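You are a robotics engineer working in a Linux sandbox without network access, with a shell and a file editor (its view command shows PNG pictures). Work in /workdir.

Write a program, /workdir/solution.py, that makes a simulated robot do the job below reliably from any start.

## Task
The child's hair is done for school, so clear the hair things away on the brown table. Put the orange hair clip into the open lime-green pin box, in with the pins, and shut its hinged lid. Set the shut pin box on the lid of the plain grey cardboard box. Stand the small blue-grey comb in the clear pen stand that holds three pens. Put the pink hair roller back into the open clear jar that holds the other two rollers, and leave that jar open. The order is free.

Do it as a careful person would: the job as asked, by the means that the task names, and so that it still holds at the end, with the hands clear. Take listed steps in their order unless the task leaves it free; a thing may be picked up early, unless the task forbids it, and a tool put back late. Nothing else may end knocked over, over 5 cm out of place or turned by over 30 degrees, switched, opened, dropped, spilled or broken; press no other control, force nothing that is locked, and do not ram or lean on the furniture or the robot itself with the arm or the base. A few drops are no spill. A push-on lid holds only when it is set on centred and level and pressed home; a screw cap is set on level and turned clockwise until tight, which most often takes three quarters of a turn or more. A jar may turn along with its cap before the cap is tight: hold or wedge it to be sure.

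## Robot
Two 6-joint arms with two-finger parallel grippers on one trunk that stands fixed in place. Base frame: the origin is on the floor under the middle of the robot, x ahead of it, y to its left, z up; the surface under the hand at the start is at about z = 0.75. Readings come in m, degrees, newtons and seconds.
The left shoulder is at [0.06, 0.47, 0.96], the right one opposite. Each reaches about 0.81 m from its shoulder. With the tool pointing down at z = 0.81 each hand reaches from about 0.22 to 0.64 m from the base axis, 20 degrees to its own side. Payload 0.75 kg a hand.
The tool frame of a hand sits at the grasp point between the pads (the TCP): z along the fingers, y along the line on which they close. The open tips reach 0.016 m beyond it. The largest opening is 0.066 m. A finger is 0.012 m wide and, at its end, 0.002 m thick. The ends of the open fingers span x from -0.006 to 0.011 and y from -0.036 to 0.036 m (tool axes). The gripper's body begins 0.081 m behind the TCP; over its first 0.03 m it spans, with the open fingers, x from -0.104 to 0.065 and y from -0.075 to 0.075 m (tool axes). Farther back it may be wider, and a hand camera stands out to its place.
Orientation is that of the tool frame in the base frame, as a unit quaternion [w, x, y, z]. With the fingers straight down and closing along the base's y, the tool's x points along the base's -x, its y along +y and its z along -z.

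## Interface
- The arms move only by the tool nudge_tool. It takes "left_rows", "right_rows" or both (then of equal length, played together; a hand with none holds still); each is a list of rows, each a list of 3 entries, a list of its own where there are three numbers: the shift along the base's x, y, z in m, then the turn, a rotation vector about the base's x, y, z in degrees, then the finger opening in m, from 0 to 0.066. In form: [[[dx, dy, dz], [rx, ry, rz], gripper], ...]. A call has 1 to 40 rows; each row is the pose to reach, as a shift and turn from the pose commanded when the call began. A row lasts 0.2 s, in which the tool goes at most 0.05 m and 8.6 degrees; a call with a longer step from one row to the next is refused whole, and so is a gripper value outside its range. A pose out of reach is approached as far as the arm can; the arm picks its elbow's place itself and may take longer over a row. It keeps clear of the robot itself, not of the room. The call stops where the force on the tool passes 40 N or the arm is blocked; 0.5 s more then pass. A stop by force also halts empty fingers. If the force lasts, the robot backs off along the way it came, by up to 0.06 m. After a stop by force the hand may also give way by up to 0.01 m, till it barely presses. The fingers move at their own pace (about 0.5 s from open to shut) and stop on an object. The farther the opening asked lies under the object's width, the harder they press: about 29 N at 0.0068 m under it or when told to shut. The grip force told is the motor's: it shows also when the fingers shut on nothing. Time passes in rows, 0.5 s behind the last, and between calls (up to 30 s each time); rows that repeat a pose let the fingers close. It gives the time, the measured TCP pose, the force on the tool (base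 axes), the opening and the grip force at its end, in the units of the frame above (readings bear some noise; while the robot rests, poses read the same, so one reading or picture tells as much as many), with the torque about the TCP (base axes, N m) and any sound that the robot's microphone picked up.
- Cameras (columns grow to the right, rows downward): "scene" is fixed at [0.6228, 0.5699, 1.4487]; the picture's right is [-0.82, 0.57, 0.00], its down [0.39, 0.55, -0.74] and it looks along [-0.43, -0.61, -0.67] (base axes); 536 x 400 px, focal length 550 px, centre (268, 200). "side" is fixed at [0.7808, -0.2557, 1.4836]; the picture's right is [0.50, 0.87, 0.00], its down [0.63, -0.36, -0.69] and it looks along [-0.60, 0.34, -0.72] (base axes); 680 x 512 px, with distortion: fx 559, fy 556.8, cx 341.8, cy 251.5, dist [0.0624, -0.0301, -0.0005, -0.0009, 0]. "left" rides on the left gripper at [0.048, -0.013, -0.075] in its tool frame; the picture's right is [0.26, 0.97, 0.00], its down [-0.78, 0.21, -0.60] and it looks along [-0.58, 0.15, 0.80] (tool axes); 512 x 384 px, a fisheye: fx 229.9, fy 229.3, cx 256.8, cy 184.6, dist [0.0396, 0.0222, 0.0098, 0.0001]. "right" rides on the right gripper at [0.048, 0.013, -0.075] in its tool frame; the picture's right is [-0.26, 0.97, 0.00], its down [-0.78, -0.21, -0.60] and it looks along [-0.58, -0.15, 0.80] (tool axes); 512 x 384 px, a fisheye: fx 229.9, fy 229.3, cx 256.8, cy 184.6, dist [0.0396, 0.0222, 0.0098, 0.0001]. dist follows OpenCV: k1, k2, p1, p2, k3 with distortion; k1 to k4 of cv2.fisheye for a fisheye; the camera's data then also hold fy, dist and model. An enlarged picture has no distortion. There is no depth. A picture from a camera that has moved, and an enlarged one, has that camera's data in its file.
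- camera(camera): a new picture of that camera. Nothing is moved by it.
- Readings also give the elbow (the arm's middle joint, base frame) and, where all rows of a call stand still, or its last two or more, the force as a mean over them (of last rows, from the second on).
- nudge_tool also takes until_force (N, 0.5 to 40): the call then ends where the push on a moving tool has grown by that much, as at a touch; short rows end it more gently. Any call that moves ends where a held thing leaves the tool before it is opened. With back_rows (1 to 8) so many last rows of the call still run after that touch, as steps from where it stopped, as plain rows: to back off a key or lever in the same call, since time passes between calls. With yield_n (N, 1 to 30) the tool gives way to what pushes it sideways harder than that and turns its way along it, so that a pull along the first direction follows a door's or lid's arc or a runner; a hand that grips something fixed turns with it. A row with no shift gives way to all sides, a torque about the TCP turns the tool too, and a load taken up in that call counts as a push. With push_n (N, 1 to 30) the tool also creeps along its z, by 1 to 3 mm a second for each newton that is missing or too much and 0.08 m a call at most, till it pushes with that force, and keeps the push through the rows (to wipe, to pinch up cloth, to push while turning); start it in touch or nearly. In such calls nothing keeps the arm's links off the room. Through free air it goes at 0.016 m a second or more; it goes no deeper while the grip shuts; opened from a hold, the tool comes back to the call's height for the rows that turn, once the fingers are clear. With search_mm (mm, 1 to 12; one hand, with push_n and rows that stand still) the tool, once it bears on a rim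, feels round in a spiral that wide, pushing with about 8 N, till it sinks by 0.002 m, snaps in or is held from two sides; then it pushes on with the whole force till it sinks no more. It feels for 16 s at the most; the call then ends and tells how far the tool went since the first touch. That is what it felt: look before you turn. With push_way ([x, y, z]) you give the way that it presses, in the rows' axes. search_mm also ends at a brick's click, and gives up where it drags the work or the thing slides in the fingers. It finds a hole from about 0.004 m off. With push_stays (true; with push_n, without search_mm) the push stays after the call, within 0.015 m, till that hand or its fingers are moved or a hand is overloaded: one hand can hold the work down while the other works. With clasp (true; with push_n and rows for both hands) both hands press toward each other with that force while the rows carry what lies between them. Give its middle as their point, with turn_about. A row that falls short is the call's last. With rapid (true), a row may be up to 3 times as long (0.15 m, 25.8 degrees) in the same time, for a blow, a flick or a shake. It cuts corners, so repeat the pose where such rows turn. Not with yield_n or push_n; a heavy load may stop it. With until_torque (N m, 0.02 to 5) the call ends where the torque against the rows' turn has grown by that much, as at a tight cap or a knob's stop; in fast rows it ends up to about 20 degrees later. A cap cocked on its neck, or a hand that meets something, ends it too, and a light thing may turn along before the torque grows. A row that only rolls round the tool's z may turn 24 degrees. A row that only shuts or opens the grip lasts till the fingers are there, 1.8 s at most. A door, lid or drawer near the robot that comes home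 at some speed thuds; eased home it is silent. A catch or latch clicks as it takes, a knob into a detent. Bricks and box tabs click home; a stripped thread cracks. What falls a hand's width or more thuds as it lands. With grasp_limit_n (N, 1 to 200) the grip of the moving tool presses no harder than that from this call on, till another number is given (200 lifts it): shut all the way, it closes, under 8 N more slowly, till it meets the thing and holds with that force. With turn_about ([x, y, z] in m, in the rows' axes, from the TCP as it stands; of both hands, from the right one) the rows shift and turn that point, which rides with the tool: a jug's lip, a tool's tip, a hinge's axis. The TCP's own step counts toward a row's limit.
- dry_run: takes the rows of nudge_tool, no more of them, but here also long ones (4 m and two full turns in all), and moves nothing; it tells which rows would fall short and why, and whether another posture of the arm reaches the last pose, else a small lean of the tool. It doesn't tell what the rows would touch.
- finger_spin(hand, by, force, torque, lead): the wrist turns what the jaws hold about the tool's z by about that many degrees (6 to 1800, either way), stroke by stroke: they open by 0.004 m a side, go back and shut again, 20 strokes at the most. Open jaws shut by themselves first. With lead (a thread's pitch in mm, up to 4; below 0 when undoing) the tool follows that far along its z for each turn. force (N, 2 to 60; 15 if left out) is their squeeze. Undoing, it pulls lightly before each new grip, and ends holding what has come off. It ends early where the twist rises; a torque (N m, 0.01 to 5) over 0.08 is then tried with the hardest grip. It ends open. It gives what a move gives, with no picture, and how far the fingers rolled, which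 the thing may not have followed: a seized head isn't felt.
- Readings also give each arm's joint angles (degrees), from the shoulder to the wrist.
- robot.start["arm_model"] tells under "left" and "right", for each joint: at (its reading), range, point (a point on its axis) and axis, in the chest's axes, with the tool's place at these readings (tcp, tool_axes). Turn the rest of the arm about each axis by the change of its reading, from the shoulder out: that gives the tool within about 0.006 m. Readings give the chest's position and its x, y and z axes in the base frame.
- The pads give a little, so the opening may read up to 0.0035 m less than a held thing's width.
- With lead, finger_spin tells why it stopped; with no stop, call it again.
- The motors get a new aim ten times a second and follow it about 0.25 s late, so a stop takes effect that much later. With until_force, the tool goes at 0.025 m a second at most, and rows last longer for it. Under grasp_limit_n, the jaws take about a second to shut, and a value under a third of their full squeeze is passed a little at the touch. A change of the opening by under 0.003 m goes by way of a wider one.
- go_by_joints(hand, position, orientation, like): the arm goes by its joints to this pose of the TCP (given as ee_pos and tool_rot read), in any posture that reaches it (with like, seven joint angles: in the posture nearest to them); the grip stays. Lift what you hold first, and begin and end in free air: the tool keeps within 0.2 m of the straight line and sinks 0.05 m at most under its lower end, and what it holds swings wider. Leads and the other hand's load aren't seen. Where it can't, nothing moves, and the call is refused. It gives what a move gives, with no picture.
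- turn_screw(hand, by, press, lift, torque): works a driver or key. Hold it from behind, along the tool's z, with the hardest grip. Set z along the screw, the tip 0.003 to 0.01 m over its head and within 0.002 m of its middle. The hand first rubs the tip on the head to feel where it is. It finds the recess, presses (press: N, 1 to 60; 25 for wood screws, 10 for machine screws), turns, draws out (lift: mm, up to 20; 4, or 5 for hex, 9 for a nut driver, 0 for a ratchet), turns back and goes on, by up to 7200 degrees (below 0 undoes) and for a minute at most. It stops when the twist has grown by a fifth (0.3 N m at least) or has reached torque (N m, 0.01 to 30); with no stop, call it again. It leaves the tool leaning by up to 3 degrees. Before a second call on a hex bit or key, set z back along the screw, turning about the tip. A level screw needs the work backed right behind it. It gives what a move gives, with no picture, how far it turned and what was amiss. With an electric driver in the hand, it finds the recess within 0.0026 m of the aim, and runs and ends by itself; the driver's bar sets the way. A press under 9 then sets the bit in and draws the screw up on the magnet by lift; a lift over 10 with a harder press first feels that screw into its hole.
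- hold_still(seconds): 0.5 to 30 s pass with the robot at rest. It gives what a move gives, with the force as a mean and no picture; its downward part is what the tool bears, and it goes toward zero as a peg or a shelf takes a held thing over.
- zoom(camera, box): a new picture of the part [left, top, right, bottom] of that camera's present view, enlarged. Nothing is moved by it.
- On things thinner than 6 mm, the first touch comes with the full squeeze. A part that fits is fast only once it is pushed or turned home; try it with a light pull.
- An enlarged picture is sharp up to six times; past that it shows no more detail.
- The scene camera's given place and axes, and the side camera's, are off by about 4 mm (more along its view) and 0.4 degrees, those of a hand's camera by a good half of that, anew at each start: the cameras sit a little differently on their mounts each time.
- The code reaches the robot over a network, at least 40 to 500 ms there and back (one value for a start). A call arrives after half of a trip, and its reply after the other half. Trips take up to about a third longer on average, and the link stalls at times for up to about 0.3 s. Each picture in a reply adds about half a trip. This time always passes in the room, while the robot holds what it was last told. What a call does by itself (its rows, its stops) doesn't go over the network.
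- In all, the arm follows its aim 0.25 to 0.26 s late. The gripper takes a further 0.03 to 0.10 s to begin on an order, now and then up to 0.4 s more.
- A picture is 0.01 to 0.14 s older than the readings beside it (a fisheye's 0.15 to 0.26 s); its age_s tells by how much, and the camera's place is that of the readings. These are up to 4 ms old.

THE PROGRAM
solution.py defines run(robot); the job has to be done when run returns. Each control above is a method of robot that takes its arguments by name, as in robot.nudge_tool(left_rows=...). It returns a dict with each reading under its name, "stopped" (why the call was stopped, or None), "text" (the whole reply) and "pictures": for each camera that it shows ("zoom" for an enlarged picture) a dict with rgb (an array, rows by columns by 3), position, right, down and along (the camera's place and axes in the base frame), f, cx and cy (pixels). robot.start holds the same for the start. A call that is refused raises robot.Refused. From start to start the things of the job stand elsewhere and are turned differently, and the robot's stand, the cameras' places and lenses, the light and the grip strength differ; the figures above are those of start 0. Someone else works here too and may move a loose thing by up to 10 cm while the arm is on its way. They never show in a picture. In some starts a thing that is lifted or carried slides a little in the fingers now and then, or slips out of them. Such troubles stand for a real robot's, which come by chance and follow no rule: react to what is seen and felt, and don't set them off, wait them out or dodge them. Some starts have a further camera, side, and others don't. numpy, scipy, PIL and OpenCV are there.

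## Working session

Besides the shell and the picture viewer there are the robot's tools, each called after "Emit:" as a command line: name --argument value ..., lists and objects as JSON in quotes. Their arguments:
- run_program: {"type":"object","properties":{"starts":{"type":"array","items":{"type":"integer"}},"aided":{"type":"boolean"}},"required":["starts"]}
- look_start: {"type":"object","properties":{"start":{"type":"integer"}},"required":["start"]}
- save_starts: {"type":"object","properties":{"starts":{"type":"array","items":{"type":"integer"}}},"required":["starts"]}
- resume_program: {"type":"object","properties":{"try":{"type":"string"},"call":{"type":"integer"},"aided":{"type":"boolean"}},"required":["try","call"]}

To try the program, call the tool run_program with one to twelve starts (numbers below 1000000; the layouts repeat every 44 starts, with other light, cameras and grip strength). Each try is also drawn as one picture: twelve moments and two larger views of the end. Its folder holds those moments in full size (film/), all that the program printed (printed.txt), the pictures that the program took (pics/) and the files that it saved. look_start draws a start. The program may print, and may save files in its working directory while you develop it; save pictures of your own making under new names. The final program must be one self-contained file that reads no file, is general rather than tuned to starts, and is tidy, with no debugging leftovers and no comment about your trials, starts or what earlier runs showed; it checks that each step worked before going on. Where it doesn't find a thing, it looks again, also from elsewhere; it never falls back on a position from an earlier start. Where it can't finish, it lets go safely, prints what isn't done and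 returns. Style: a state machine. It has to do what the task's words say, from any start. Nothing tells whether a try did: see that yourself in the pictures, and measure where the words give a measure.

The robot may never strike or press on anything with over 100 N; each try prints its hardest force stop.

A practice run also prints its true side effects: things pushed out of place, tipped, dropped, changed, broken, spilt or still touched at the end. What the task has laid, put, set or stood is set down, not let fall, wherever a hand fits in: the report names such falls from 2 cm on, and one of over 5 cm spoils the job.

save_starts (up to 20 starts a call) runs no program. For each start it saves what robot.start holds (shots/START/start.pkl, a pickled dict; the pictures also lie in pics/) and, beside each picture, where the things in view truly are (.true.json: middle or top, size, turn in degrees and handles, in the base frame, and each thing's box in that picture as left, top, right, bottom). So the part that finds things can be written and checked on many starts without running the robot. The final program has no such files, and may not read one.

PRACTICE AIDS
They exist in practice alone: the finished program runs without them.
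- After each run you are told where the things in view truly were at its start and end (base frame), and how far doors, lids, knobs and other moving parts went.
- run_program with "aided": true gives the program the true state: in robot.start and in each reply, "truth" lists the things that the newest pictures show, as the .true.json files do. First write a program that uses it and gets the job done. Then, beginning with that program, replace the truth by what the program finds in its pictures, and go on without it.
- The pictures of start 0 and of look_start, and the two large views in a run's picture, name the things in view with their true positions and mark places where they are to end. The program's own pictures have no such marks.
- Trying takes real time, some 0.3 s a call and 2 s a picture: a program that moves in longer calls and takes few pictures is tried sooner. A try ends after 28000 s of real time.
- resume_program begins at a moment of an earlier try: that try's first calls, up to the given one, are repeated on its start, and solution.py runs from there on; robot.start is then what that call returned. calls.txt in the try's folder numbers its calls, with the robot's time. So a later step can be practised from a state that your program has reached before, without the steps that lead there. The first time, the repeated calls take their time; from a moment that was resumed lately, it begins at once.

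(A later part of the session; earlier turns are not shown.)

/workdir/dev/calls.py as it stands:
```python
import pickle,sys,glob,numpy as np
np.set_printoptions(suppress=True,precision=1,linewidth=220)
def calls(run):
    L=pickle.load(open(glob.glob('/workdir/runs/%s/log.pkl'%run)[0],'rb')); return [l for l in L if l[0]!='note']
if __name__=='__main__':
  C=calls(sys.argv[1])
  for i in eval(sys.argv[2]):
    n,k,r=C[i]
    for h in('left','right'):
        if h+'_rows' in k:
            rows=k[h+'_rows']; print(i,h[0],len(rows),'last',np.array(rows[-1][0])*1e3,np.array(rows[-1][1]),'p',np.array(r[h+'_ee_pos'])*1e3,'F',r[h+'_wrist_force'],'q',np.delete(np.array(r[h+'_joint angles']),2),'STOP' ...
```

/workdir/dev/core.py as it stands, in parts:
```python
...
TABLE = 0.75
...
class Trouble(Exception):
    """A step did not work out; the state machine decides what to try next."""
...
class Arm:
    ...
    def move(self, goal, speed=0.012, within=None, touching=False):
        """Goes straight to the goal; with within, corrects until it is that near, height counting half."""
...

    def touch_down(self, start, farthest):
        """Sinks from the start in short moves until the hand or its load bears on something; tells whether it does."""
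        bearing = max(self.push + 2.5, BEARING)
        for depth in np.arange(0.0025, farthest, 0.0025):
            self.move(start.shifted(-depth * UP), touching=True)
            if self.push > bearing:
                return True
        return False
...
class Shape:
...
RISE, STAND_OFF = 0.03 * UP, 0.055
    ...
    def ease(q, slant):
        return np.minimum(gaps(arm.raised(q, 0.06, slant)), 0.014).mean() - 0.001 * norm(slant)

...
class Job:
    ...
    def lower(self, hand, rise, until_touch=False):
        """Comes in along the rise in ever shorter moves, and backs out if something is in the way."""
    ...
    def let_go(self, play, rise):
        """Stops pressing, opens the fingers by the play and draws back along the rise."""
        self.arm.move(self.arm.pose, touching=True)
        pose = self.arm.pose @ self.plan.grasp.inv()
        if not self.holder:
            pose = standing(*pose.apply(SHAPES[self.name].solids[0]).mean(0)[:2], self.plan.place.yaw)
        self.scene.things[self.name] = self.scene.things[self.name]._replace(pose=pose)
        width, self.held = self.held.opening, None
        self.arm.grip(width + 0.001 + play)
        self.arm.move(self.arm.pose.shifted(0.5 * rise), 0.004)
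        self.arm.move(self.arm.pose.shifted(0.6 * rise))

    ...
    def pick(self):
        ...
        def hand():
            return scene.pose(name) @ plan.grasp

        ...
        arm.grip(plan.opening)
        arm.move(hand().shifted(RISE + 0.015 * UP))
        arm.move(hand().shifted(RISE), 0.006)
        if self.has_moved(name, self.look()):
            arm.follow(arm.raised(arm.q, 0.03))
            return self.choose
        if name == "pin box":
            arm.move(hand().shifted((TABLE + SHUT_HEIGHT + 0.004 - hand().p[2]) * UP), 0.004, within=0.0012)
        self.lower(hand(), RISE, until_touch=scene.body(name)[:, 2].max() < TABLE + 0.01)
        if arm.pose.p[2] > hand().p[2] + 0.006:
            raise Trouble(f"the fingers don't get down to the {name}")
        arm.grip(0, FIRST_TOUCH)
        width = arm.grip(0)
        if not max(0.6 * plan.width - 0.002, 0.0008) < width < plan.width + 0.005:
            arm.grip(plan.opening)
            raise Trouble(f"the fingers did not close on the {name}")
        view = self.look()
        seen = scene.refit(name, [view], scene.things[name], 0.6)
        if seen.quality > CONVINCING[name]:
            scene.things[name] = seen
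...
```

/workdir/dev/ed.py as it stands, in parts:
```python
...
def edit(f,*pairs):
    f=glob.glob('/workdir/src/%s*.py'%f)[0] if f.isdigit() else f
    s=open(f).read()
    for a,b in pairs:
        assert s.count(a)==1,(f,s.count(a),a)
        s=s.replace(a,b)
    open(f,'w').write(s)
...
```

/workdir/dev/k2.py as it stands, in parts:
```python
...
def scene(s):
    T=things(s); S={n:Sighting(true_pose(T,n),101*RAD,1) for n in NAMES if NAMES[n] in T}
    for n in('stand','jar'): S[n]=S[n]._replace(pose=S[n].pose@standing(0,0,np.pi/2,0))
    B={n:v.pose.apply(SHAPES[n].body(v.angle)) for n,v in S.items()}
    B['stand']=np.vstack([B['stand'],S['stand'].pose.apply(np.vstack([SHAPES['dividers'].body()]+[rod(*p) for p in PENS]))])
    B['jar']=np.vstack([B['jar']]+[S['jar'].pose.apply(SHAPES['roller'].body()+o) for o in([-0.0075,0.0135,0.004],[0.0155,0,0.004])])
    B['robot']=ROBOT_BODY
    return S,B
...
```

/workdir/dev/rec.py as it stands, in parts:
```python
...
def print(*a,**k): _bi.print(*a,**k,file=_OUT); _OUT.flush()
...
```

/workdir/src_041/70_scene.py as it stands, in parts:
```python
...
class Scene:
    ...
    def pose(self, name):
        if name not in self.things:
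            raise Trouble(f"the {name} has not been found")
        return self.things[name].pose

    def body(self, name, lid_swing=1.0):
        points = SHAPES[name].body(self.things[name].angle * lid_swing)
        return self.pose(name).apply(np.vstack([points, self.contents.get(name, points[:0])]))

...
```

```bash
cd /workdir/dev && cat > /tmp/q.py <<'E'
import sys; sys.path.insert(0,'/workdir/dev')
from calls import *
for run,rng in (('042_start90',range(72,78)),('042_start93',range(107,113)),('042_start88',range(71,76))):
    C=calls(run)
    for i in rng:
        n,k,r=C[i]
        if n=='nudge_tool': print(run,i,{a:b for a,b in k.items() if 'rows' not in a},k['left_rows'][-1][2],r['t'],r['left_opening'],r['left_grip_force'],r['left_wrist_force'],r['left_torque'],r['stopped'])
E
python3 /tmp/q.py; cat ../src/40_things.py
```

```text
042_start90 72 {} 0.048 139.1 0.0482 1.0 [-12.5, 7.8, 7.4] [-0.07, -0.27, 0.11] None
042_start90 73 {} 0.048 140.0 0.0482 0.7 [-1.2, -0.1, 16.4] [0.4, -0.42, 0.07] None
042_start90 74 {'grasp_limit_n': 2} 0.0 146.0 0.0476 1.0 [-3.4, 2.0, 15.9] [0.31, -0.11, 0.05] None
042_start90 75 {'grasp_limit_n': 20} 0.0 146.9 0.0356 0.1 [5.8, -1.9, 0.0] [0.13, 0.14, -0.09] stopped in row 2 (left hand): the force on the tool passed its limit at 40 N (the readings are from after the stop); the commanded pose is now the measured one
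042_start90 76 {'grasp_limit_n': 20} 0.0 148.3 0.028 22.1 [-0.4, 0.5, -0.4] [-0.1, -0.02, 0.04] None
042_start93 107 {} 0.048 212.4 0.0483 0.9 [-5.3, 12.9, 6.9] [0.07, 0.09, 0.04] None
042_start93 108 {} 0.048 213.2 0.049 2.1 [2.9, -7.3, 17.8] [1.12, 0.48, 0.18] None
042_start93 109 {'grasp_limit_n': 2} 0.0 219.2 0.0444 2.8 [-3.3, 3.1, 17.8] [0.46, 0.17, 0.05] None
042_start93 110 {'grasp_limit_n': 20} 0.0 220.0 0.0373 0.1 [-1.8, 2.9, -0.4] [-0.3, -0.2, -0.06] stopped in row 1 (left hand): the force on the tool passed its limit at 40 N (the readings are from after the stop); the commanded pose is now the measured one
042_start93 111 {'grasp_limit_n': 20} 0.0 221.4 0.028 22.5 [-0.7, -1.5, -0.4] [0.11, -0.07, -0.03] None
042_start88 71 {} 0.048 139.2 0.0479 0.2 [-3.8, 3.6, 9.5] [0.25, 0.26, -0.12] None
042_start88 72 {} 0.048 140.0 0.0464 0.1 [-8.8, 11.5, 18.3] [0.04, 0.58, -0.17] None
042_start88 73 {'grasp_limit_n': 2} 0.0 143.7 0.0286 4.2 [-2.1, 0.8, 11.1] [0.44, 0.39, 0.1] None
042_start88 74 {'grasp_limit_n': 20} 0.0 144.9 0.0281 17.3 [-7.1, 6.7, 8.1] [-0.02, 0.04, 0.17] None
# ---------------------------------------------------------------- the things: their shapes and how they look

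def outline(length, width, radius, z):
    """A level rounded rectangle, centred, its length along x."""
    angles = (np.arange(4)[:, None] + np.linspace(0, 1, 5)).ravel() * np.pi / 2
    corners = np.repeat([[1, 1], [-1, 1], [-1, -1], [1, -1]], 5, 0) * [length / 2 - radius, width / 2 - radius]
    return np.c_[corners + radius * np.c_[np.cos(angles), np.sin(angles)], np.full(20, z)]


def circle(radius, z):
    return outline(2 * radius, 2 * radius, radius, z)


def prism(length, width, radius, low, high):
    return np.vstack([outline(length, width, radius, z) for z in (low, high)])


def walls(solid, spacing=0.004):
    """Points on a prism's walls, closest together under its top."""
    loops = [np.vstack([loop, loop[:1]]) for loop in np.split(solid, 2)]
    run = np.r_[0, np.cumsum(norm(np.diff(loops[1], axis=0)) + 1e-9)]
    low, high = (np.stack([np.interp(np.arange(0, run[-1], spacing), run, c) for c in loop.T], -1) for loop in loops)
    shares = np.linspace(0, 1, 2 + int(norm(high[0] - low[0]) / 0.014))[:, None, None] ** 1.3
    return (high + shares * (low - high)).reshape(-1, 3)


def block(solid, spacing=0.004):
    """Points on a prism's walls and top."""
    top = solid[20:]
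    inner = [walls(np.tile(top.mean(0) + (top - top.mean(0)) * k, (2, 1)), 2 * spacing) for k in (0.7, 0.35)]
    return np.unique(np.vstack([walls(solid, spacing), *inner]), axis=0)


def greenness(view):
    r, g, b = view.relative().transpose(2, 0, 1)
    return np.clip(np.minimum(g - b, 2.5 * (g - r) + 0.3) - 0.12, 0, None) * max(view.wood[1] / 110, 1)


def orangeness(view):
    """Brightness counts too, since orange washes out to a pale yellow in strong light."""
    light, rg, gb = view.cue(View.tones)
    return 2 * np.clip(np.minimum(gb + 0.4 * np.clip(light, -0.3, 0.6) - 0.1, 2 * (rg + 0.3)), 0, 0.5)


def warmth(view):
    r, g, b = view.relative().transpose(2, 0, 1)
    return 0.6 * (2.3 * r - g - b) + 1.5 * view.cue(orangeness)


def blueness(view):
    """White counts against it, since glare is bluer than wood too."""
    light, rg, gb = view.cue(View.tones)
    glare = np.clip(light - 0.3, 0, 1) + np.clip(blur(np.float32(view.rgb[..., 1]), 0.6) - 170, 0, None) / 57
    return 5 * np.clip(np.minimum(-gb, -1.5 * rg), -0.1, 0.5) - glare


def deep_blue(view):
    _, rg, gb = view.cue(View.tones)
    return (gb < -0.2) & (rg < -0.19)


def pinkness(view):
    """Pale pink only: a deep or dark pink doesn't count."""
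    light, rg, gb = view.cue(View.tones)
    return 0.5 * light + 4 * np.clip(np.min([0.5 * light, 0.05 - gb, gb + 0.45, 0.1 - rg, 2 * (rg + 0.35)], 0), 0, 0.25)


def paleness(view):
    light, rg, _ = view.cue(View.tones)
    return light + 2 * np.clip(-rg, 0, 0.3)


def brightness(view):
    return view.cue(View.tones)[0]


def haze(view):
    light, rg, _ = view.cue(View.tones)
    return light + 8 * np.clip(-rg, -0.1, 0.25)


class Shape:
    """A thing's model, with its origin under its middle.

    The cue is high on the thing and low around it. Solids are convex and known by their silhouettes; rims are
    level loops, with the sign of the cue's step from outside to inside; a lid is solids that swing on the hinge.
    The body is points on its surface.
    It looks the same after a turn by 1 / turns of a circle; 0 stands for a round thing.
    """

    def __init__(self, cue, solids=(), rims=(), body=None, turns=2, lid=()):
        self.cue, self.solids, self.rims, self.turns, self.lid = cue, list(solids), list(rims), turns, lid
        self.points = walls(solids[0]) if body is None else body
        self.girth = np.ptp(self.points[:, :2], axis=0).min() / 2

    def parts(self, angle):
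        return self.solids + [swung(part, angle) for part in self.lid] + [rim for rim, _ in self.rims]

    def body(self, angle=0.0):
        return np.vstack([self.points, swung(LID_BODY, angle)]) if self.lid else self.points


def swung(points, angle):
    """Points of the pin box's lid, given from its hinge, with the lid open by the angle."""
    return Pose(HINGE, turn(0, -angle)).apply(points)


HINGE = np.array([0, 0.030, 0.02])
BOX_HEIGHT, BOX_FLOOR, SHUT_HEIGHT, AJAR = 0.02, 0.004, 0.0267, 5 * RAD
BOX = prism(0.0625, 0.0557, 0.0078, 0, BOX_HEIGHT)
LID = prism(0.064, 0.057, 0.0078, 0.001, 0.0067) - [0, 0.0306, 0]
TAB = prism(0.018, 0.007, 0.0005, 0.001, 0.0035) - [0, 0.061, 0]
BARREL = prism(0.04, 0.004, 0.0005, -0.002, 0.002)
LID_BODY = np.vstack([block(LID), walls(TAB, 0.002), grid([-0.005, 0, 0.005], [-0.06], [-0.006, -0.002])])
CLIP_JAW = np.array([[x, side * y, z] for side in (1, -1)
                     for x, y, z in ((-0.0245, 0.0066, 0.012), (0, 0.0066, 0.0075), (0.025, 0.0055, 0.0025))])
COMB_LENGTH, COMB_WIDTH, COMB_THICKNESS = 0.0977, 0.0288, 0.003
GREY_BOX_HEIGHT = 0.063
ROLLER_RADIUS, ROLLER_HEIGHT = 0.011, 0.06
ROLLER = prism(0.022, 0.022, ROLLER_RADIUS, 0, ROLLER_HEIGHT)
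RING = [(circle(0.0114, ROLLER_HEIGHT), 1), (circle(0.008, ROLLER_HEIGHT), -1)]
JAR_HEIGHT, JAR_FLOOR = 0.089, 0.004
STAND_SIDE, STAND_HEIGHT, STAND_FLOOR = 0.0687, 0.077, 0.003
DIVIDERS = [prism(0.002, 0.064, 0, STAND_FLOOR, 0.07) + [0.003, 0, 0],
            prism(0.035, 0.002, 0, STAND_FLOOR, 0.07) + [-0.0145, 0.0155, 0]]

# The red, the orange and the lilac pen: how well a colour fits, and from what height up it has that colour.
PEN_LENGTH, PEN_RADIUS = 0.133, 0.0042
PEN_COLOURS = ((lambda rg, gb: 2 * np.minimum(rg - 0.3, 1 - 4 * gb), 0.088),
               (lambda rg, gb: 5 * np.minimum(rg + 0.05, gb), 0.088),
               (lambda rg, gb: 14 * np.min([-gb - 0.05, rg - gb + 0.04, 0.1 - rg], 0), 0.0))

SHAPES = {
    "pin box": Shape(greenness, [BOX], turns=1, lid=[LID, TAB, BARREL],
                     body=np.vstack([walls(BOX), walls(prism(0.0575, 0.051, 0.0055, 0.01, BOX_HEIGHT), 0.003)])),
    "clip": Shape(warmth, [np.vstack([outline(0.05, 0.0115, 0.0005, 0), CLIP_JAW])], turns=1,
                  body=walls(prism(0.05, 0.012, 0.0005, 0, 0.008), 0.003)),
    "comb": Shape(blueness, [prism(COMB_LENGTH, COMB_WIDTH, 0.001, 0, COMB_THICKNESS)]),
    "grey box": Shape(paleness, rims=[(outline(0.092, 0.072, 0.001, GREY_BOX_HEIGHT), 1)],
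                      body=block(prism(0.092, 0.072, 0.001, 0, GREY_BOX_HEIGHT), 0.008)),
    "roller": Shape(pinkness, [ROLLER], turns=0, body=walls(ROLLER, 0.003)),
    "lying roller": Shape(pinkness, rims=[(outline(ROLLER_HEIGHT, 0.024, 0.001, ROLLER_RADIUS), 1)], body=ROLLER),
    "ring": Shape(brightness, rims=RING, turns=0, body=walls(ROLLER, 0.003)),
    "other ring": Shape(brightness, rims=[(rim * [1, 1, 0], sign) for rim, sign in RING], turns=0, body=ROLLER),
    "jar": Shape(haze, [np.vstack([circle(0.0335, 0), circle(0.0325, 0.088)])], turns=0,
                 body=np.vstack([walls(prism(0.067, 0.067, 0.0335, 0, JAR_HEIGHT), 0.008),
                                 walls(prism(0.061, 0.061, 0.0305, 0.08, JAR_HEIGHT), 0.003)])),
    "stand": Shape(haze, [prism(STAND_SIDE, STAND_SIDE, 0.003, 0, STAND_HEIGHT)], turns=4,
                   body=np.vstack([walls(prism(STAND_SIDE, STAND_SIDE, 0.003, 0, STAND_HEIGHT), 0.008),
                                   walls(prism(0.0637, 0.0637, 0.001, 0.075, STAND_HEIGHT), 0.003)])),
    "dividers": Shape(haze, DIVIDERS, turns=1, body=np.vstack([walls(d, 0.003) for d in DIVIDERS])),
}
```

```bash
cd /workdir/dev && cat > /tmp/q.py <<'E'
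import sys; sys.path.insert(0,'/workdir/dev')
from calls import *
for d in sorted(glob.glob('/workdir/runs/03[4-9]*')+glob.glob('/workdir/runs/042*')):
    try: C=calls(d.split('/')[-1])
    except Exception as e: continue
    out=[]
    for i,(n,k,r) in enumerate(C[:-3]):
        if n=='nudge_tool' and k.get('grasp_limit_n')==2:
            h='left' if 'left_rows' in k else 'right'
            r2=C[i+1][2]
            if r[h+'_opening']-C[i+2][2].get(h+'_opening',r2[h+'_opening'])>0.003 or r2['stopped'] or r['stopped'] or r[h+'_opening']-r2[h+'_opening']>0.003:
                out.append((i,round(C[i-1][2][h+'_wrist_force'][2]),r[h+'_opening'],bool(r['stopped']),r2[h+'_opening'],bool(r2['stopped']),r2[h+'_wrist_force'][2]))
    print(d[14:],out)
E
python3 /tmp/q.py; cat x_res.py
```

```text
034_start25 [(73, 11, 0.0452, False, 0.0283, False, 12.5), (110, 10, 0.0285, False, 0.0113, False, 8.7)]
034_start26 [(112, 9, 0.0239, False, 0.0114, False, 5.1)]
034_start28 []
034_start29 [(74, 10, 0.0468, False, 0.0282, False, 10.1), (112, 11, 0.0192, False, 0.0112, False, 7.0)]
034_start31 [(75, 12, 0.0488, False, 0.0289, False, 16.5)]
034_start32 [(90, 10, 0.0364, False, 0.028, False, 7.9), (128, 15, 0.0367, False, 0.0284, False, 13.7), (201, 9, 0.0255, False, 0.0115, False, 9.3)]
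034_start34 [(114, 15, 0.048, False, 0.0283, False, 14.5), (186, 11, 0.0245, False, 0.0115, False, 13.1)]
034_start36 [(108, 9, 0.0384, False, 0.0279, False, 6.8)]
035_start15 [(78, 9, 0.0207, False, 0.0112, False, 9.8), (183, 12, 0.0488, False, 0.0282, False, 8.6)]
035_start23 []
035_start37 [(113, 11, 0.0234, False, 0.0114, False, 11.9)]
035_start39 [(111, 9, 0.0452, False, 0.0278, False, 7.9), (151, 12, 0.0227, False, 0.0115, False, 7.9)]
035_start40 [(80, 11, 0.0459, False, 0.0285, False, 15.5), (118, 11, 0.0161, False, 0.0114, False, 8.8)]
035_start41 [(162, 14, 0.0202, False, 0.0115, False, 12.9)]
035_start42 [(72, 10, 0.0461, False, 0.0282, False, 9.0)]
035_start43 [(114, 11, 0.0486, False, 0.0281, False, 7.3), (155, 11, 0.0242, False, 0.0116, False, 11.2)]
036_start12 [(76, 11, 0.0392, False, 0.028, False, 8.1), (114, 13, 0.022, False, 0.0117, False, 13.2)]
036_start28 [(153, 10, 0.0314, False, 0.0283, False, 9.7), (303, 9, 0.0282, False, 0.0117, False, 10.0)]
036_start37 [(114, 11, 0.049, False, 0.0279, False, 10.6), (185, 9, 0.0251, False, 0.0114, False, 9.6)]
036_start42 [(78, 13, 0.046, False, 0.0283, False, 9.3)]
037_start12 [(137, 14, 0.0489, False, 0.0283, False, 12.5)]
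037_start42 [(391, 17, 0.0191, False, 0.0112, False, 12.8)]
037_start5 [(78, 10, 0.0425, False, 0.0278, False, 8.9), (128, 11, 0.0456, False, 0.0285, True, 1.0)]
038_start12 [(253, 12, 0.0415, False, 0.0281, False, 13.8), (291, 13, 0.0184, False, 0.011, False, 11.4)]
038_start27 [(114, 10, 0.0488, False, 0.0291, False, 13.7), (161, 11, 0.0176, False, 0.0114, False, 9.9)]
038_start33 [(156, 16, 0.0483, False, 0.0279, False, 14.2), (238, 13, 0.0215, False, 0.0117, False, 10.2)]
038_start9 [(181, 13, 0.0461, False, 0.0287, True, -0.9), (221, 9, 0.029, False, 0.0112, False, 7.6)]
039_start60 [(75, 14, 0.0494, False, 0.0291, False, 18.2), (154, 10, 0.0234, False, 0.0116, False, 9.0)]
039_start61 [(74, 14, 0.0473, False, 0.0342, True, -0.8)]
039_start63 [(111, 11, 0.0492, False, 0.0281, False, 9.4), (197, 11, 0.0536, False, 0.0495, False, 9.7), (234, 11, 0.025, False, 0.0116, False, 12.1)]
039_start64 [(192, 10, 0.0228, False, 0.0116, False, 7.8)]
039_start65 [(114, 10, 0.0486, False, 0.0282, False, 10.3), (153, 10, 0.024, False, 0.0114, False, 7.7)]
039_start68 [(112, 12, 0.0492, False, 0.0282, False, 14.6)]
039_start74 [(112, 12, 0.0487, False, 0.0288, False, 14.3), (197, 10, 0.0285, False, 0.0113, False, 10.7)]
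042_start88 [(111, 11, 0.0291, False, 0.0114, False, 7.6)]
042_start89 [(114, 10, 0.0494, False, 0.0282, False, 6.5)]
042_start90 [(74, 16, 0.0476, False, 0.0356, True, 0.0), (113, 10, 0.029, False, 0.0112, False, 7.8)]
042_start91 [(153, 12, 0.0283, False, 0.0115, False, 7.2)]
042_start92 [(109, 10, 0.0379, False, 0.0281, False, 11.2)]
042_start93 [(109, 18, 0.0444, False, 0.0373, True, -0.4), (148, 11, 0.0162, False, 0.0112, False, 8.9)]
042_start94 [(112, 15, 0.0497, False, 0.0281, False, 12.4)]
042_start95 []
def run(robot):
    job=restore(robot,'039_start74',139,'choose'); job.done|={'clip','lid','pin box'}; job.scene.clutter=np.vstack([job.scene.clutter,ROBOT_BODY])
    drive(job,job.choose,lambda j,s:j.plan and j.plan.state=='pick')
STOP_AT=3
```

```bash
cd /workdir/dev && cat > /tmp/e.py <<'E'
import sys; sys.path.insert(0,'/workdir/dev')
from ed import *
edit('30',('''    def touch_down(self, start, farthest):
        """Sinks from the start in short moves until the hand or its load bears on something; tells whether it does."""
''','''    def ease(self):
        """Stops pressing, without leaving what the hand bears on."""
        self.move(self.pose, touching=True)

    def touch_down(self, start, farthest):
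        """Sinks from the start in short moves until the hand or its load bears on something; tells whether it does."""
'''))
edit('80',('''        """Stops pressing, opens the fingers by the play and draws back along the rise."""
        self.arm.move(self.arm.pose, touching=True)
''','''        """Opens the fingers by the play and draws back along the rise."""
        self.arm.ease()
'''),('''        self.lower(hand(), RISE, until_touch=scene.body(name)[:, 2].max() < TABLE + 0.01)
        if arm.pose.p[2] > hand().p[2] + 0.006:
            raise Trouble(f"the fingers don't get down to the {name}")
''','''        flat = scene.body(name)[:, 2].max() < TABLE + 0.01
        self.lower(hand(), RISE, until_touch=flat)
        if arm.pose.p[2] > hand().p[2] + 0.006:
            raise Trouble(f"the fingers don't get down to the {name}")
        if flat:
            arm.ease()
'''))
E
python3 /tmp/e.py && python3 build.py x_trace.py rec.py && cat ../src/50_sight.py ../src/70_scene.py
```

```text
# ---------------------------------------------------------------- finding things in pictures

Sighting = namedtuple("Sighting", "pose angle quality")


def on_table(shift, twist):
    """The ways, one a row, in which a standing thing's pose may be off."""
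    return np.array([[shift, 0, 0, 0, 0, 0], [0, shift, 0, 0, 0, 0], [0, 0, 0, 0, 0, twist]])


def pivoting(thing, pivot, shifts, turns):
    """The ways in which a thing may be off: shifted along the pivot's axes, or turned about them by some degrees."""
    spins = pivot.R.T * np.array(turns)[:, None] * RAD
    return np.vstack([np.c_[pivot.R.T * np.array(shifts)[:, None], 0 * spins],
                      np.c_[np.cross(spins, thing.p - pivot.p), spins]])


def edge_probes(view, shape, parts):
    """Points along the edges that the view shows: two corners each, the share between them, and a sign."""
    probes, first = [], 0
    signs = [1] * (len(parts) - len(shape.rims)) + [sign for _, sign in shape.rims]
    pixels = [np.float32(view.project(part)) for part in parts]
    rings = [cv2.convexHull(px, returnPoints=False).ravel() for px in pixels]
    for index, (part, px, ring, sign) in enumerate(zip(parts, pixels, rings, signs)):
        ends = np.roll(ring, -1)
        run = np.r_[0, np.cumsum(norm(px[ends] - px[ring]) + 1e-3)]
        count = max(int(norm(np.ptp(part, axis=0)) / 0.0013), 32)
        at = np.interp((np.arange(count) + 0.5) / count * run[-1], run, np.arange(len(run)))
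        a, b, share = ring[at.astype(int)], ends[at.astype(int)], at % 1
        free, spots = np.ones(count, bool), px[a] + share[:, None] * (px[b] - px[a])
        for other in (pixels[k][rings[k]] for k in range(len(parts)) if shape.lid and k != index):
            outward = unit(np.roll(other, -1, 0) - other)[:, ::-1] * [1, -1]
            free[1:] &= ((spots[1:, None] - other) * outward).sum(-1).max(1) > 1
        probes.append(np.c_[first + a, first + b, share, np.full(count, sign)][free])
        first += len(part)
    a, b, share, sign = np.vstack(probes).T
    return a.astype(int), b.astype(int), share[:, None], sign[:, None]


def edge_profiles(view, shape, parts, moved, reach, width):
    """How edge-like the picture is across each probe, and how far each of the moved models shifts the probe."""
    a, b, share, sign = edge_probes(view, shape, parts)
    corners = np.vstack(parts)
    along = unit(corners[b] - corners[a])
    points = corners[a] + share * (corners[b] - corners[a])
    px = view.project(points)
    tangent = unit(view.project(points + 1e-4 * along) - px)
    normal = tangent[:, ::-1] * [1, -1]
    scale = view.f[0] / np.median(norm(points - view.pose.p))
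    span, sigma = int(2 * reach * scale) + 12, max(2 * width * scale, 1.2)
    across = px[:, None] + normal[:, None] * np.arange(-span, span + 1)[:, None] / 2
    lines = [np.float32(np.clip(across + k * tangent[:, None], -1e4, 1e4)) for k in (-1.3, 0, 1.3)]
    values = np.mean([cv2.remap(view.cue(shape.cue), line, None, cv2.INTER_LINEAR) for line in lines], 0)
    shown = cv2.remap(view.cue(View.shown), lines[1], None, cv2.INTER_NEAREST)
    step = -np.gradient(gaussian_filter1d(values, sigma, axis=1), axis=1) * 2.5 * sigma * sign
    shown = minimum_filter1d(shown, 2 * int(sigma) + 3, axis=1)
    response = np.where(step > 0, 1, 0.3) * step / (np.abs(step) + 0.4) * shown
    shifts = ((view.project(moved[:, a] + share * (moved[:, b] - moved[:, a])) - px) * normal).sum(-1) * 2
    return response, shown[:, span], shifts, min(scale / 1500, 1)


def fit(views, shape, pose, modes, angle=0.0, sweep=0.0):
    """The pose near the given one, within about two of each mode, at which the model's edges meet the pictures'."""
    random = np.random.default_rng(0)
    count, at = len(modes) + 1, np.zeros(len(modes) + 1)

    def placed(x):
        return [pose.nudged(x[:-1] @ modes).apply(part) for part in shape.parts(angle + x[-1] * sweep)]

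    quality, scale = 0.0, 1.0
    while True:
        parts = placed(at)
        moved = np.array([np.vstack(placed(at + 0.01 * e)) for e in np.eye(count)])
        reach = 100 * scale * norm(norm(moved - np.vstack(parts)).T).max()
        looks = [edge_profiles(v, shape, parts, moved, 2.5 * reach, 0.15 * reach) for v in views]
        seen = max(sum(weight * shown.sum() for _, shown, _, weight in looks),
                   0.5 * sum(weight * len(shown) for _, shown, _, weight in looks))

        def rate(steps):
            total = 0
            for response, _, shifts, weight in looks:
                rows, columns = response.shape
                index = np.clip(100 * np.float32(steps) @ np.float32(shifts) + columns / 2, 0, columns - 1)
                total = total + weight * response[np.arange(rows), index.astype(np.int32)].sum(1)
            return total / seen - 0.002 * ((at + steps) ** 2).sum(1)

        steps = np.vstack([np.zeros(count), random.uniform(-2, 2, (250 * count, count)) * scale])
        for keep, spread in ((12, 0.3), (6, 0.12), (3, 0.05)):
            steps = steps[np.argsort(-rate(steps))[:keep]]
            steps = np.vstack([steps, np.repeat(steps, 300 // keep, 0) + random.normal(size=(300, count)) * spread * scale])
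        rating = rate(steps)
        at, quality = at + steps[np.argsort(-rating)[:8]].mean(0), rating.max()
        if reach < 0.002:
            return Sighting(pose.nudged(at[:-1] @ modes), angle + at[-1] * sweep, quality)
        scale *= 0.3


def peaks(scores, count, apart):
    """Row and column of the highest scores that lie so many cells apart."""
    scores = scores.copy()
    for _ in range(count):
        i, j = np.unravel_index(scores.argmax(), scores.shape)
        cv2.circle(scores, (int(j), int(i)), apart, -1, -1)
        yield i, j


def candidates(views, shape, count, near, span, z=TABLE):
    """The likeliest standing poses of a thing, from matching its outlines to the pictures laid on their levels."""
    cell = 0.001 if shape.rims is RING else 0.002
    xs, ys = (np.arange(a, b, cell) for a, b in zip(near[:2] - span - 0.012, near[:2] + span + 0.012))
    loops = shape.rims + [(solid[:20] * [1, 1, 0] + level * UP, 1) for solid in shape.solids
                          for level in {0, round(solid[20:, 2].mean(), 3)}]
    layers = []
    for loop, _ in loops:
        points = grid(xs, ys, [z + loop[0, 2]]).reshape(len(xs), len(ys), 3)
        slopes, seen = 0, 0.5
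        for view in views:
            shown = cv2.erode(view.sample(view.cue(View.shown), points), np.ones((5, 5)))
            step = np.array(np.gradient(blur(view.sample(view.cue(shape.cue), points), 0.8))) * 3
            slopes, seen = slopes + shown * step / (np.hypot(*step) + 0.4), seen + shown
        layers.append(np.float32(slopes / np.sqrt(seen * np.maximum(seen, 0.5 + 0.6 * len(views)))))
    half = int(max(norm(loop[:, :2]).max() for loop, _ in loops) / cell) + 4
    yaws = np.arange(0, 2 * np.pi / max(shape.turns, 2), 7.5 * RAD) if shape.turns else [0.0]
    scores = np.zeros((len(yaws), len(xs), len(ys)), np.float32)
    for score, yaw in zip(scores, yaws):
        for layer, (loop, sign) in zip(layers, loops):
            corners = ((loop @ turn(2, yaw).T)[:, 1::-1] / cell + half) * 16
            inside = cv2.fillConvexPoly(np.zeros((2 * half + 1,) * 2, np.uint8), np.int32(corners), 255, cv2.LINE_8, 4)
            kernels = np.float32(np.gradient(blur(np.float32(inside), 0.8)))
            kernels *= sign / np.hypot(*kernels).sum() / len(loops)
            score += sum(cv2.filter2D(g, -1, k, borderType=cv2.BORDER_CONSTANT) for g, k in zip(layer, kernels))
    return [Sighting(standing(xs[i], ys[j], yaws[scores[:, i, j].argmax()], z), 0.0, float(scores[:, i, j].max()))
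            for i, j in peaks(scores.max(0), count, max(int(0.012 / cell), half // 2))]


def strength(views, cue, points):
    """How strongly the views that show each of a 2-d array of points agree on the cue there."""
    shown = np.array([view.sample(view.cue(View.shown), points) for view in views])
    values = np.array([view.sample(view.cue(cue), points) for view in views])
    return (np.clip(values, 0, 0.5) * shown).sum(0) / np.maximum(shown.sum(0), min(len(views), 2))


def find_pens(views, stand):
    """The pens in the stand, as pairs of ends in its frame: thin leaning lines that end in a cap of their colour."""
    cell, half = 0.0015, 50
    across, levels = cell * np.arange(-half, half + 1), np.linspace(0.03, 0.108, 14)
    steps = np.round(4.8 * turn(2, np.arange(8) * np.pi / 8)[:, :2, 0]).astype(int)
    votes = np.zeros((len(levels), len(across), len(across), len(PEN_COLOURS)), np.float32)
    for layer, level in zip(votes, levels):
        points, seen = stand.apply(grid(across, across, [level])).reshape(len(across), -1, 3), 0.2
        for view in views:
            light, rg, gb = (blur(view.sample(c, points), 0.8) for c in view.cue(View.tones))
            colour = np.dstack([light, 3 * rg, 3 * gb])
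            ridge = np.sqrt(np.max([((colour - np.roll(colour, s, (0, 1))) * (colour - np.roll(colour, -s, (0, 1))))
                                    .sum(-1).clip(0) for s in steps], 0))
            like = np.dstack([ridge / (ridge + 0.3) * (np.clip(likeness(rg, gb), 0, 1) if level > start else 1)
                              for likeness, start in PEN_COLOURS])
            weight = view.sample(view.cue(View.shown), points) * min(view.f[0] / norm(view.pose.p - stand.p) / 1000, 1)
            layer += weight[..., None] * np.log(0.1 + like)
            seen = seen + weight[..., None]
        layer[:] = blur(np.exp((layer - 0.4) / seen), 0.8) * (3 if level > 0.088 else 1)

    def crossing(level):
        return ends[:, :2] + (level - STAND_FLOOR) / (levels[-1] - STAND_FLOOR) * (ends[:, 2:] - ends[:, :2])

    ends, pens = grid(*[np.arange(-0.029, 0.03, 0.003)] * 2, *[np.arange(-0.06, 0.061, 0.002)] * 2), []
    ends = ends[np.abs(crossing(STAND_HEIGHT)).max(-1) < STAND_SIDE / 2 - 0.003]
    scores = sum(layer[tuple(np.int32(np.round(crossing(level) / cell + half)).T)] for layer, level in zip(votes, levels))
    for score in scores.T:
        foot, top = (np.r_[crossing(z)[score > 0.97 * score.max()].mean(0), z] for z in (STAND_FLOOR, levels[-1]))
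        pens.append((foot, foot + PEN_LENGTH * unit(top - foot)))
    return pens


# ---------------------------------------------------------------- what is known of the table

# The least quality at which a fit counts as the thing, in the order in which things are looked for.
CONVINCING = {"pin box": 0.25, "grey box": 0.25, "jar": 0.2, "stand": 0.2, "comb": 0.3, "clip": 0.3, "roller": 0.22}
HOLDERS = {"roller": "jar", "comb": "stand", "clip": "pin box", "pin box": "grey box"}
ON_ITS_SIDE = Pose([0, 0, ROLLER_RADIUS], turn(1, np.pi / 2)) @ Pose([0, 0, -ROLLER_HEIGHT / 2])
PEN_CAPS = grid(*[np.arange(-0.05, 0.05, 0.003)] * 2, np.arange(0.09, 0.125, 0.008))
STAND_INSIDE = grid(*[np.arange(-0.03, 0.031, 0.003)] * 2, np.arange(0.02, 0.08, 0.006))
EVERYWHERE = np.array([0.42, 0.04]), np.array([0.25, 0.44])
NOTHING = Sighting(Pose(), 0.0, 0.0)


def best_of(sightings):
    return max(sightings, key=lambda seen: seen.quality, default=NOTHING)


def shape_of(name, pose):
    """The model to fit; an upright roller's side is in shade, so it is known by the ring that is on top."""
    if name == "roller" and upright(pose):
        return SHAPES["ring" if pose.R[2, 2] > 0 else "other ring"]
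    return SHAPES[name]


def hints(name, views, table):
    """Where a clear holder may be, as middles and spans, going by the rollers or the orange pen cap in it."""
    if name == "jar":
        return [(seen.pose.p, 0.02) for seen in candidates(views, SHAPES["ring"], 4, *EVERYWHERE, TABLE + JAR_FLOOR)]
    if name != "stand":
        return []
    xs, ys = (np.arange(middle - span, middle + span, 0.003) for middle, span in zip(*EVERYWHERE))
    levels = [strength(views, orangeness, grid(xs, ys, [TABLE + z]).reshape(len(xs), -1, 3))
              for z in np.arange(0.095, 0.125, 0.006)]
    caps = np.max([level - blur(level, 5) for level in levels], 0) * table.covers(grid(xs, ys), 0.02).reshape(len(xs), -1)
    return [(np.array([xs[i], ys[j]]), 0.035) for i, j in peaks(caps, 5, 20)]


def rings_in(views, jar):
    """The rollers that stand in the jar."""
    rough = candidates(views, SHAPES["ring"], 5, jar.p, 0.025, TABLE + JAR_FLOOR)
    fine = [fit(views, SHAPES["ring"], seen.pose, on_table(0.001, 0)) for seen in rough]
    rings = []
    for seen in sorted(fine, key=lambda seen: -seen.quality):
        if (seen.quality > 0.18 and norm(seen.pose.p - jar.p) < 0.025
                and all(norm(seen.pose.p - ring.p) > 0.018 for ring in rings)):
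            rings.append(seen.pose)
    return rings


class Scene:
    """The job's things with what they hold, and the heights of everything else."""

    def __init__(self):
        self.table = TableMap()
        self.things, self.contents = {}, {}
        self.latched = False
        self.clutter = ROBOT_BODY

    def pose(self, name):
        if name not in self.things:
            raise Trouble(f"the {name} has not been found")
        return self.things[name].pose

    def body(self, name, lid_swing=1.0):
        points = SHAPES[name].body(self.things[name].angle * lid_swing)
        return self.pose(name).apply(np.vstack([points, self.contents.get(name, points[:0])]))

    def points(self, *but):
        return np.vstack([self.clutter] + [self.body(name) for name in self.things if name not in but])

    def could_spill(self, name):
        return name == "pin box" and not self.latched

    def is_apart(self, name, sureness=0.0):
        """Tells whether the thing is seen away from its holder, with so many times the convincing quality."""
        return (name in self.things and self.things[name].quality >= sureness * CONVINCING[name]
                and norm((self.pose(name).p - self.pose(HOLDERS[name]).p)[:2]) > 0.04)

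    def _vacant(self, name, pose):
        """Tells whether the thing could be there: on the table, and not in another thing's place."""
        return self.table.covers(pose.p[None, :2], 0)[0] and all(
            norm((pose.p - seen.pose.p)[:2]) > 0.8 * (SHAPES[name].girth + SHAPES[other].girth)
            for other, seen in self.things.items() if other != name)

    def _guesses(self, name, views, near, span, lying=False):
        """Rough sightings of a thing, in each way that it may be turned."""
        form = name if name != "roller" else "lying roller" if lying else "ring"
        quarters = {"pin box": range(4), "clip": (0, 2)}.get(name, [0])
        angles = np.array([0, 35, 70, 100]) * RAD if self.could_spill(name) else [0.0]
        rough = [seen for seen in candidates(views, SHAPES[form], 6, near, span) if self._vacant(name, seen.pose)]
        return [Sighting(seen.pose @ standing(0, 0, quarter * np.pi / 2, 0) @ (ON_ITS_SIDE if lying else Pose()), angle, 0)
                for seen in rough[:4] if seen.quality > 0.6 * rough[0].quality for quarter in quarters for angle in angles]

    def refit(self, name, views, seen, spread=1.0):
        shape = shape_of(name, seen.pose)
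        twist = 0 if shape.turns == 0 and upright(seen.pose) else 4 * RAD
        return fit(views, shape, seen.pose, on_table(0.003, twist) * spread, seen.angle, 0 if self.latched else 6 * RAD * spread)

    def _best_guess(self, name, views, guesses):
        """The best fit among the guesses; the jar must hold rollers and the stand pens."""
        found = [self.refit(name, views, guess, 1.5) for guess in guesses]
        if name == "jar":
            found = [seen for seen in found if rings_in(views, seen.pose)]
        if name == "stand":
            found = [seen for seen in found if strength(views, orangeness, seen.pose.apply(PEN_CAPS)[None]).max() > 0.1]
        return best_of(found)

    def find(self, name, views, may_lie=False):
        """Looks for a thing anywhere within reach; tells whether it is there."""
        self.things.pop(name, None)
        self.latched &= name != "pin box"
        regions = [EVERYWHERE] + hints(name, views, self.table)
        for lying in (False, True)[:1 + may_lie]:
            guesses = [guess for region in regions for guess in self._guesses(name, views, *region, lying)]
            seen = self._best_guess(name, views, guesses)
            if seen.quality > CONVINCING[name]:
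                self.things[name] = seen
                return True
        return False

    def follow(self, name, views):
        """Finds a thing again at or near its last place; tells whether it is there."""
        last = self.things[name]
        here = self.refit(name, views, last)
        away = [guess for guess in self._guesses(name, views, last.pose.p, 0.12, not upright(last.pose))
                if norm((guess.pose.p - here.pose.p)[:2]) > 0.005 or here.quality < 1.3 * CONVINCING[name] or name == "clip"]
        there = self._best_guess(name, views, away)
        seen = there if there.quality > 1.15 * here.quality else here
        if seen.quality < CONVINCING[name] * (0.7 if seen is here else 1):
            return False
        step = 2 * np.pi / (SHAPES[name].turns or 360)
        back = step * np.round(wrap(last.pose.yaw - seen.pose.yaw) / step) if upright(seen.pose) else 0
        self.things[name] = seen._replace(pose=seen.pose @ standing(0, 0, back, 0))
        return True

    def confirm(self, name, view):
        """Tells whether the view plainly shows the thing in its place."""
        seen = self.refit(name, [view], self.things[name])
        if seen.quality < CONVINCING[name] or norm(seen.pose.p - self.pose(name).p) > 0.003:
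            return False
        self.things[name] = seen
        return True

    def is_stowed(self, name, views):
        """Tells whether the thing is seen where it is to end."""
        holder = self.pose(HOLDERS[name])
        if name == "roller":
            return self.study_jar(views) > 2
        if name == "comb":
            return max(strength([view], deep_blue, holder.apply(STAND_INSIDE)[None]).mean() for view in views) > 0.03
        floor, tilt = (BOX_FLOOR, 8) if name == "clip" else (GREY_BOX_HEIGHT, 1)
        rough = [seen.pose @ standing(0, 0, yaw, 0) for seen in candidates(views, SHAPES[name], 2, holder.p, 0.025, TABLE + floor)
                 for yaw in np.arange(0, 2 * np.pi, np.pi if name == "clip" else np.pi / 2)]
        seen = best_of(fit(views, SHAPES[name], pose, pivoting(pose, pose, [0.003, 0.003, 0.001], [tilt, tilt, 5]))
                       for pose in rough)
        if seen.quality < CONVINCING[name]:
            return False
        self.things[name], placed = seen, holder.inv() @ seen.pose
        if name == "clip":
            return (np.abs(placed.apply(SHAPES[name].solids[0])) < [0.0315, 0.028, 0.027]).all()
        return (np.abs(placed.p[:2]) < [0.025, 0.018]).all()

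    def study_jar(self, views):
        """Notes where the rollers in the jar stand; gives their number."""
        jar = self.pose("jar")
        rings = rings_in(views, jar)
        if len(rings) >= 2:
            self.contents["jar"] = np.vstack([(jar.inv() @ ring).apply(SHAPES["roller"].body()) for ring in rings])
        return len(rings)

    def study_stand(self, views):
        """Notes which way round the stand's dividers are and how its pens lean."""
        turned = [self.pose("stand") @ standing(0, 0, quarter * np.pi / 2, 0) for quarter in range(4)]
        stand = max(turned, key=lambda pose: fit(views, SHAPES["dividers"], pose, on_table(0.0006, 0.3 * RAD)).quality)
        pens = [np.linspace(foot, top, 30)[:, None] + circle(PEN_RADIUS, 0)[::3] for foot, top in find_pens(views, stand)]
        self.things["stand"] = self.things["stand"]._replace(pose=stand)
        self.contents["stand"] = np.vstack([SHAPES["dividers"].body(), np.reshape(pens, (-1, 3))])

    def stow(self, name):
        """Counts a thing among its holder's contents from now on."""
        if name in self.things:
            points = self.pose(HOLDERS[name]).inv().apply(self.body(name))
            self.contents[HOLDERS[name]] = np.vstack([points, self.contents.get(HOLDERS[name], points[:0])])
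            del self.things[name]

    def map_clutter(self, views):
        """Whatever no picture sees bare wood through is taken as filled, from the table up."""
        xs, ys, zs = np.arange(0.18, 0.82, 0.004), np.arange(-0.44, 0.56, 0.004), np.arange(0.002, 0.14, 0.005)
        voxels = grid(xs, ys, TABLE + zs).reshape(len(xs), -1, 3)
        free = sum(view.sample(cv2.erode(np.float32(view.bare()), np.ones((2, 2))), voxels) > 0.98 for view in views)
        heights = 0.005 * np.cumprod(free.reshape(len(xs), len(ys), -1) == 0, 2).sum(2)
        cells = grid(xs, ys)
        known = cKDTree(np.vstack([[0, 0, 0]] + [self.body(name) for name in self.things])[:, :2]).query(cells)[0] < 0.014
        known = binary_fill_holes(known.reshape(heights.shape))
        heights *= ~known & self.table.covers(cells, 0.02).reshape(heights.shape)
        heights = heights[:len(xs) // 2 * 2, :len(ys) // 2 * 2].reshape(len(xs) // 2, 2, -1, 2).max((1, 3)).ravel()
        tops = np.c_[grid(xs[1::2] - 0.002, ys[1::2] - 0.002), heights]
        columns = np.vstack([tops - depth * UP for depth in np.arange(0, 0.14, 0.04)])
        self.clutter = np.vstack([ROBOT_BODY, columns[columns[:, 2] > 0.001] + TABLE * UP])

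    def free_spots(self, name):
        """Poses on the bare table with room for the thing, and a cost for each that falls with the room."""
        spots = grid(np.arange(0.22, 0.6, 0.02), np.arange(-0.3, 0.4, 0.02))
        radius = norm(SHAPES[name].points[:, :2]).max()
        gaps = cKDTree(self.points(name)[:, :2]).query(spots)[0] - radius
        good = (gaps > 0.012) & self.table.covers(spots, radius + 0.035)
        index, yaw = grid(np.flatnonzero(good), np.arange(12) * np.pi / 6).T
        return standing(*spots[index.astype(int)].T, yaw), 3 * np.clip(1 - gaps[index.astype(int)] / 0.07, 0, 1) ** 2
```

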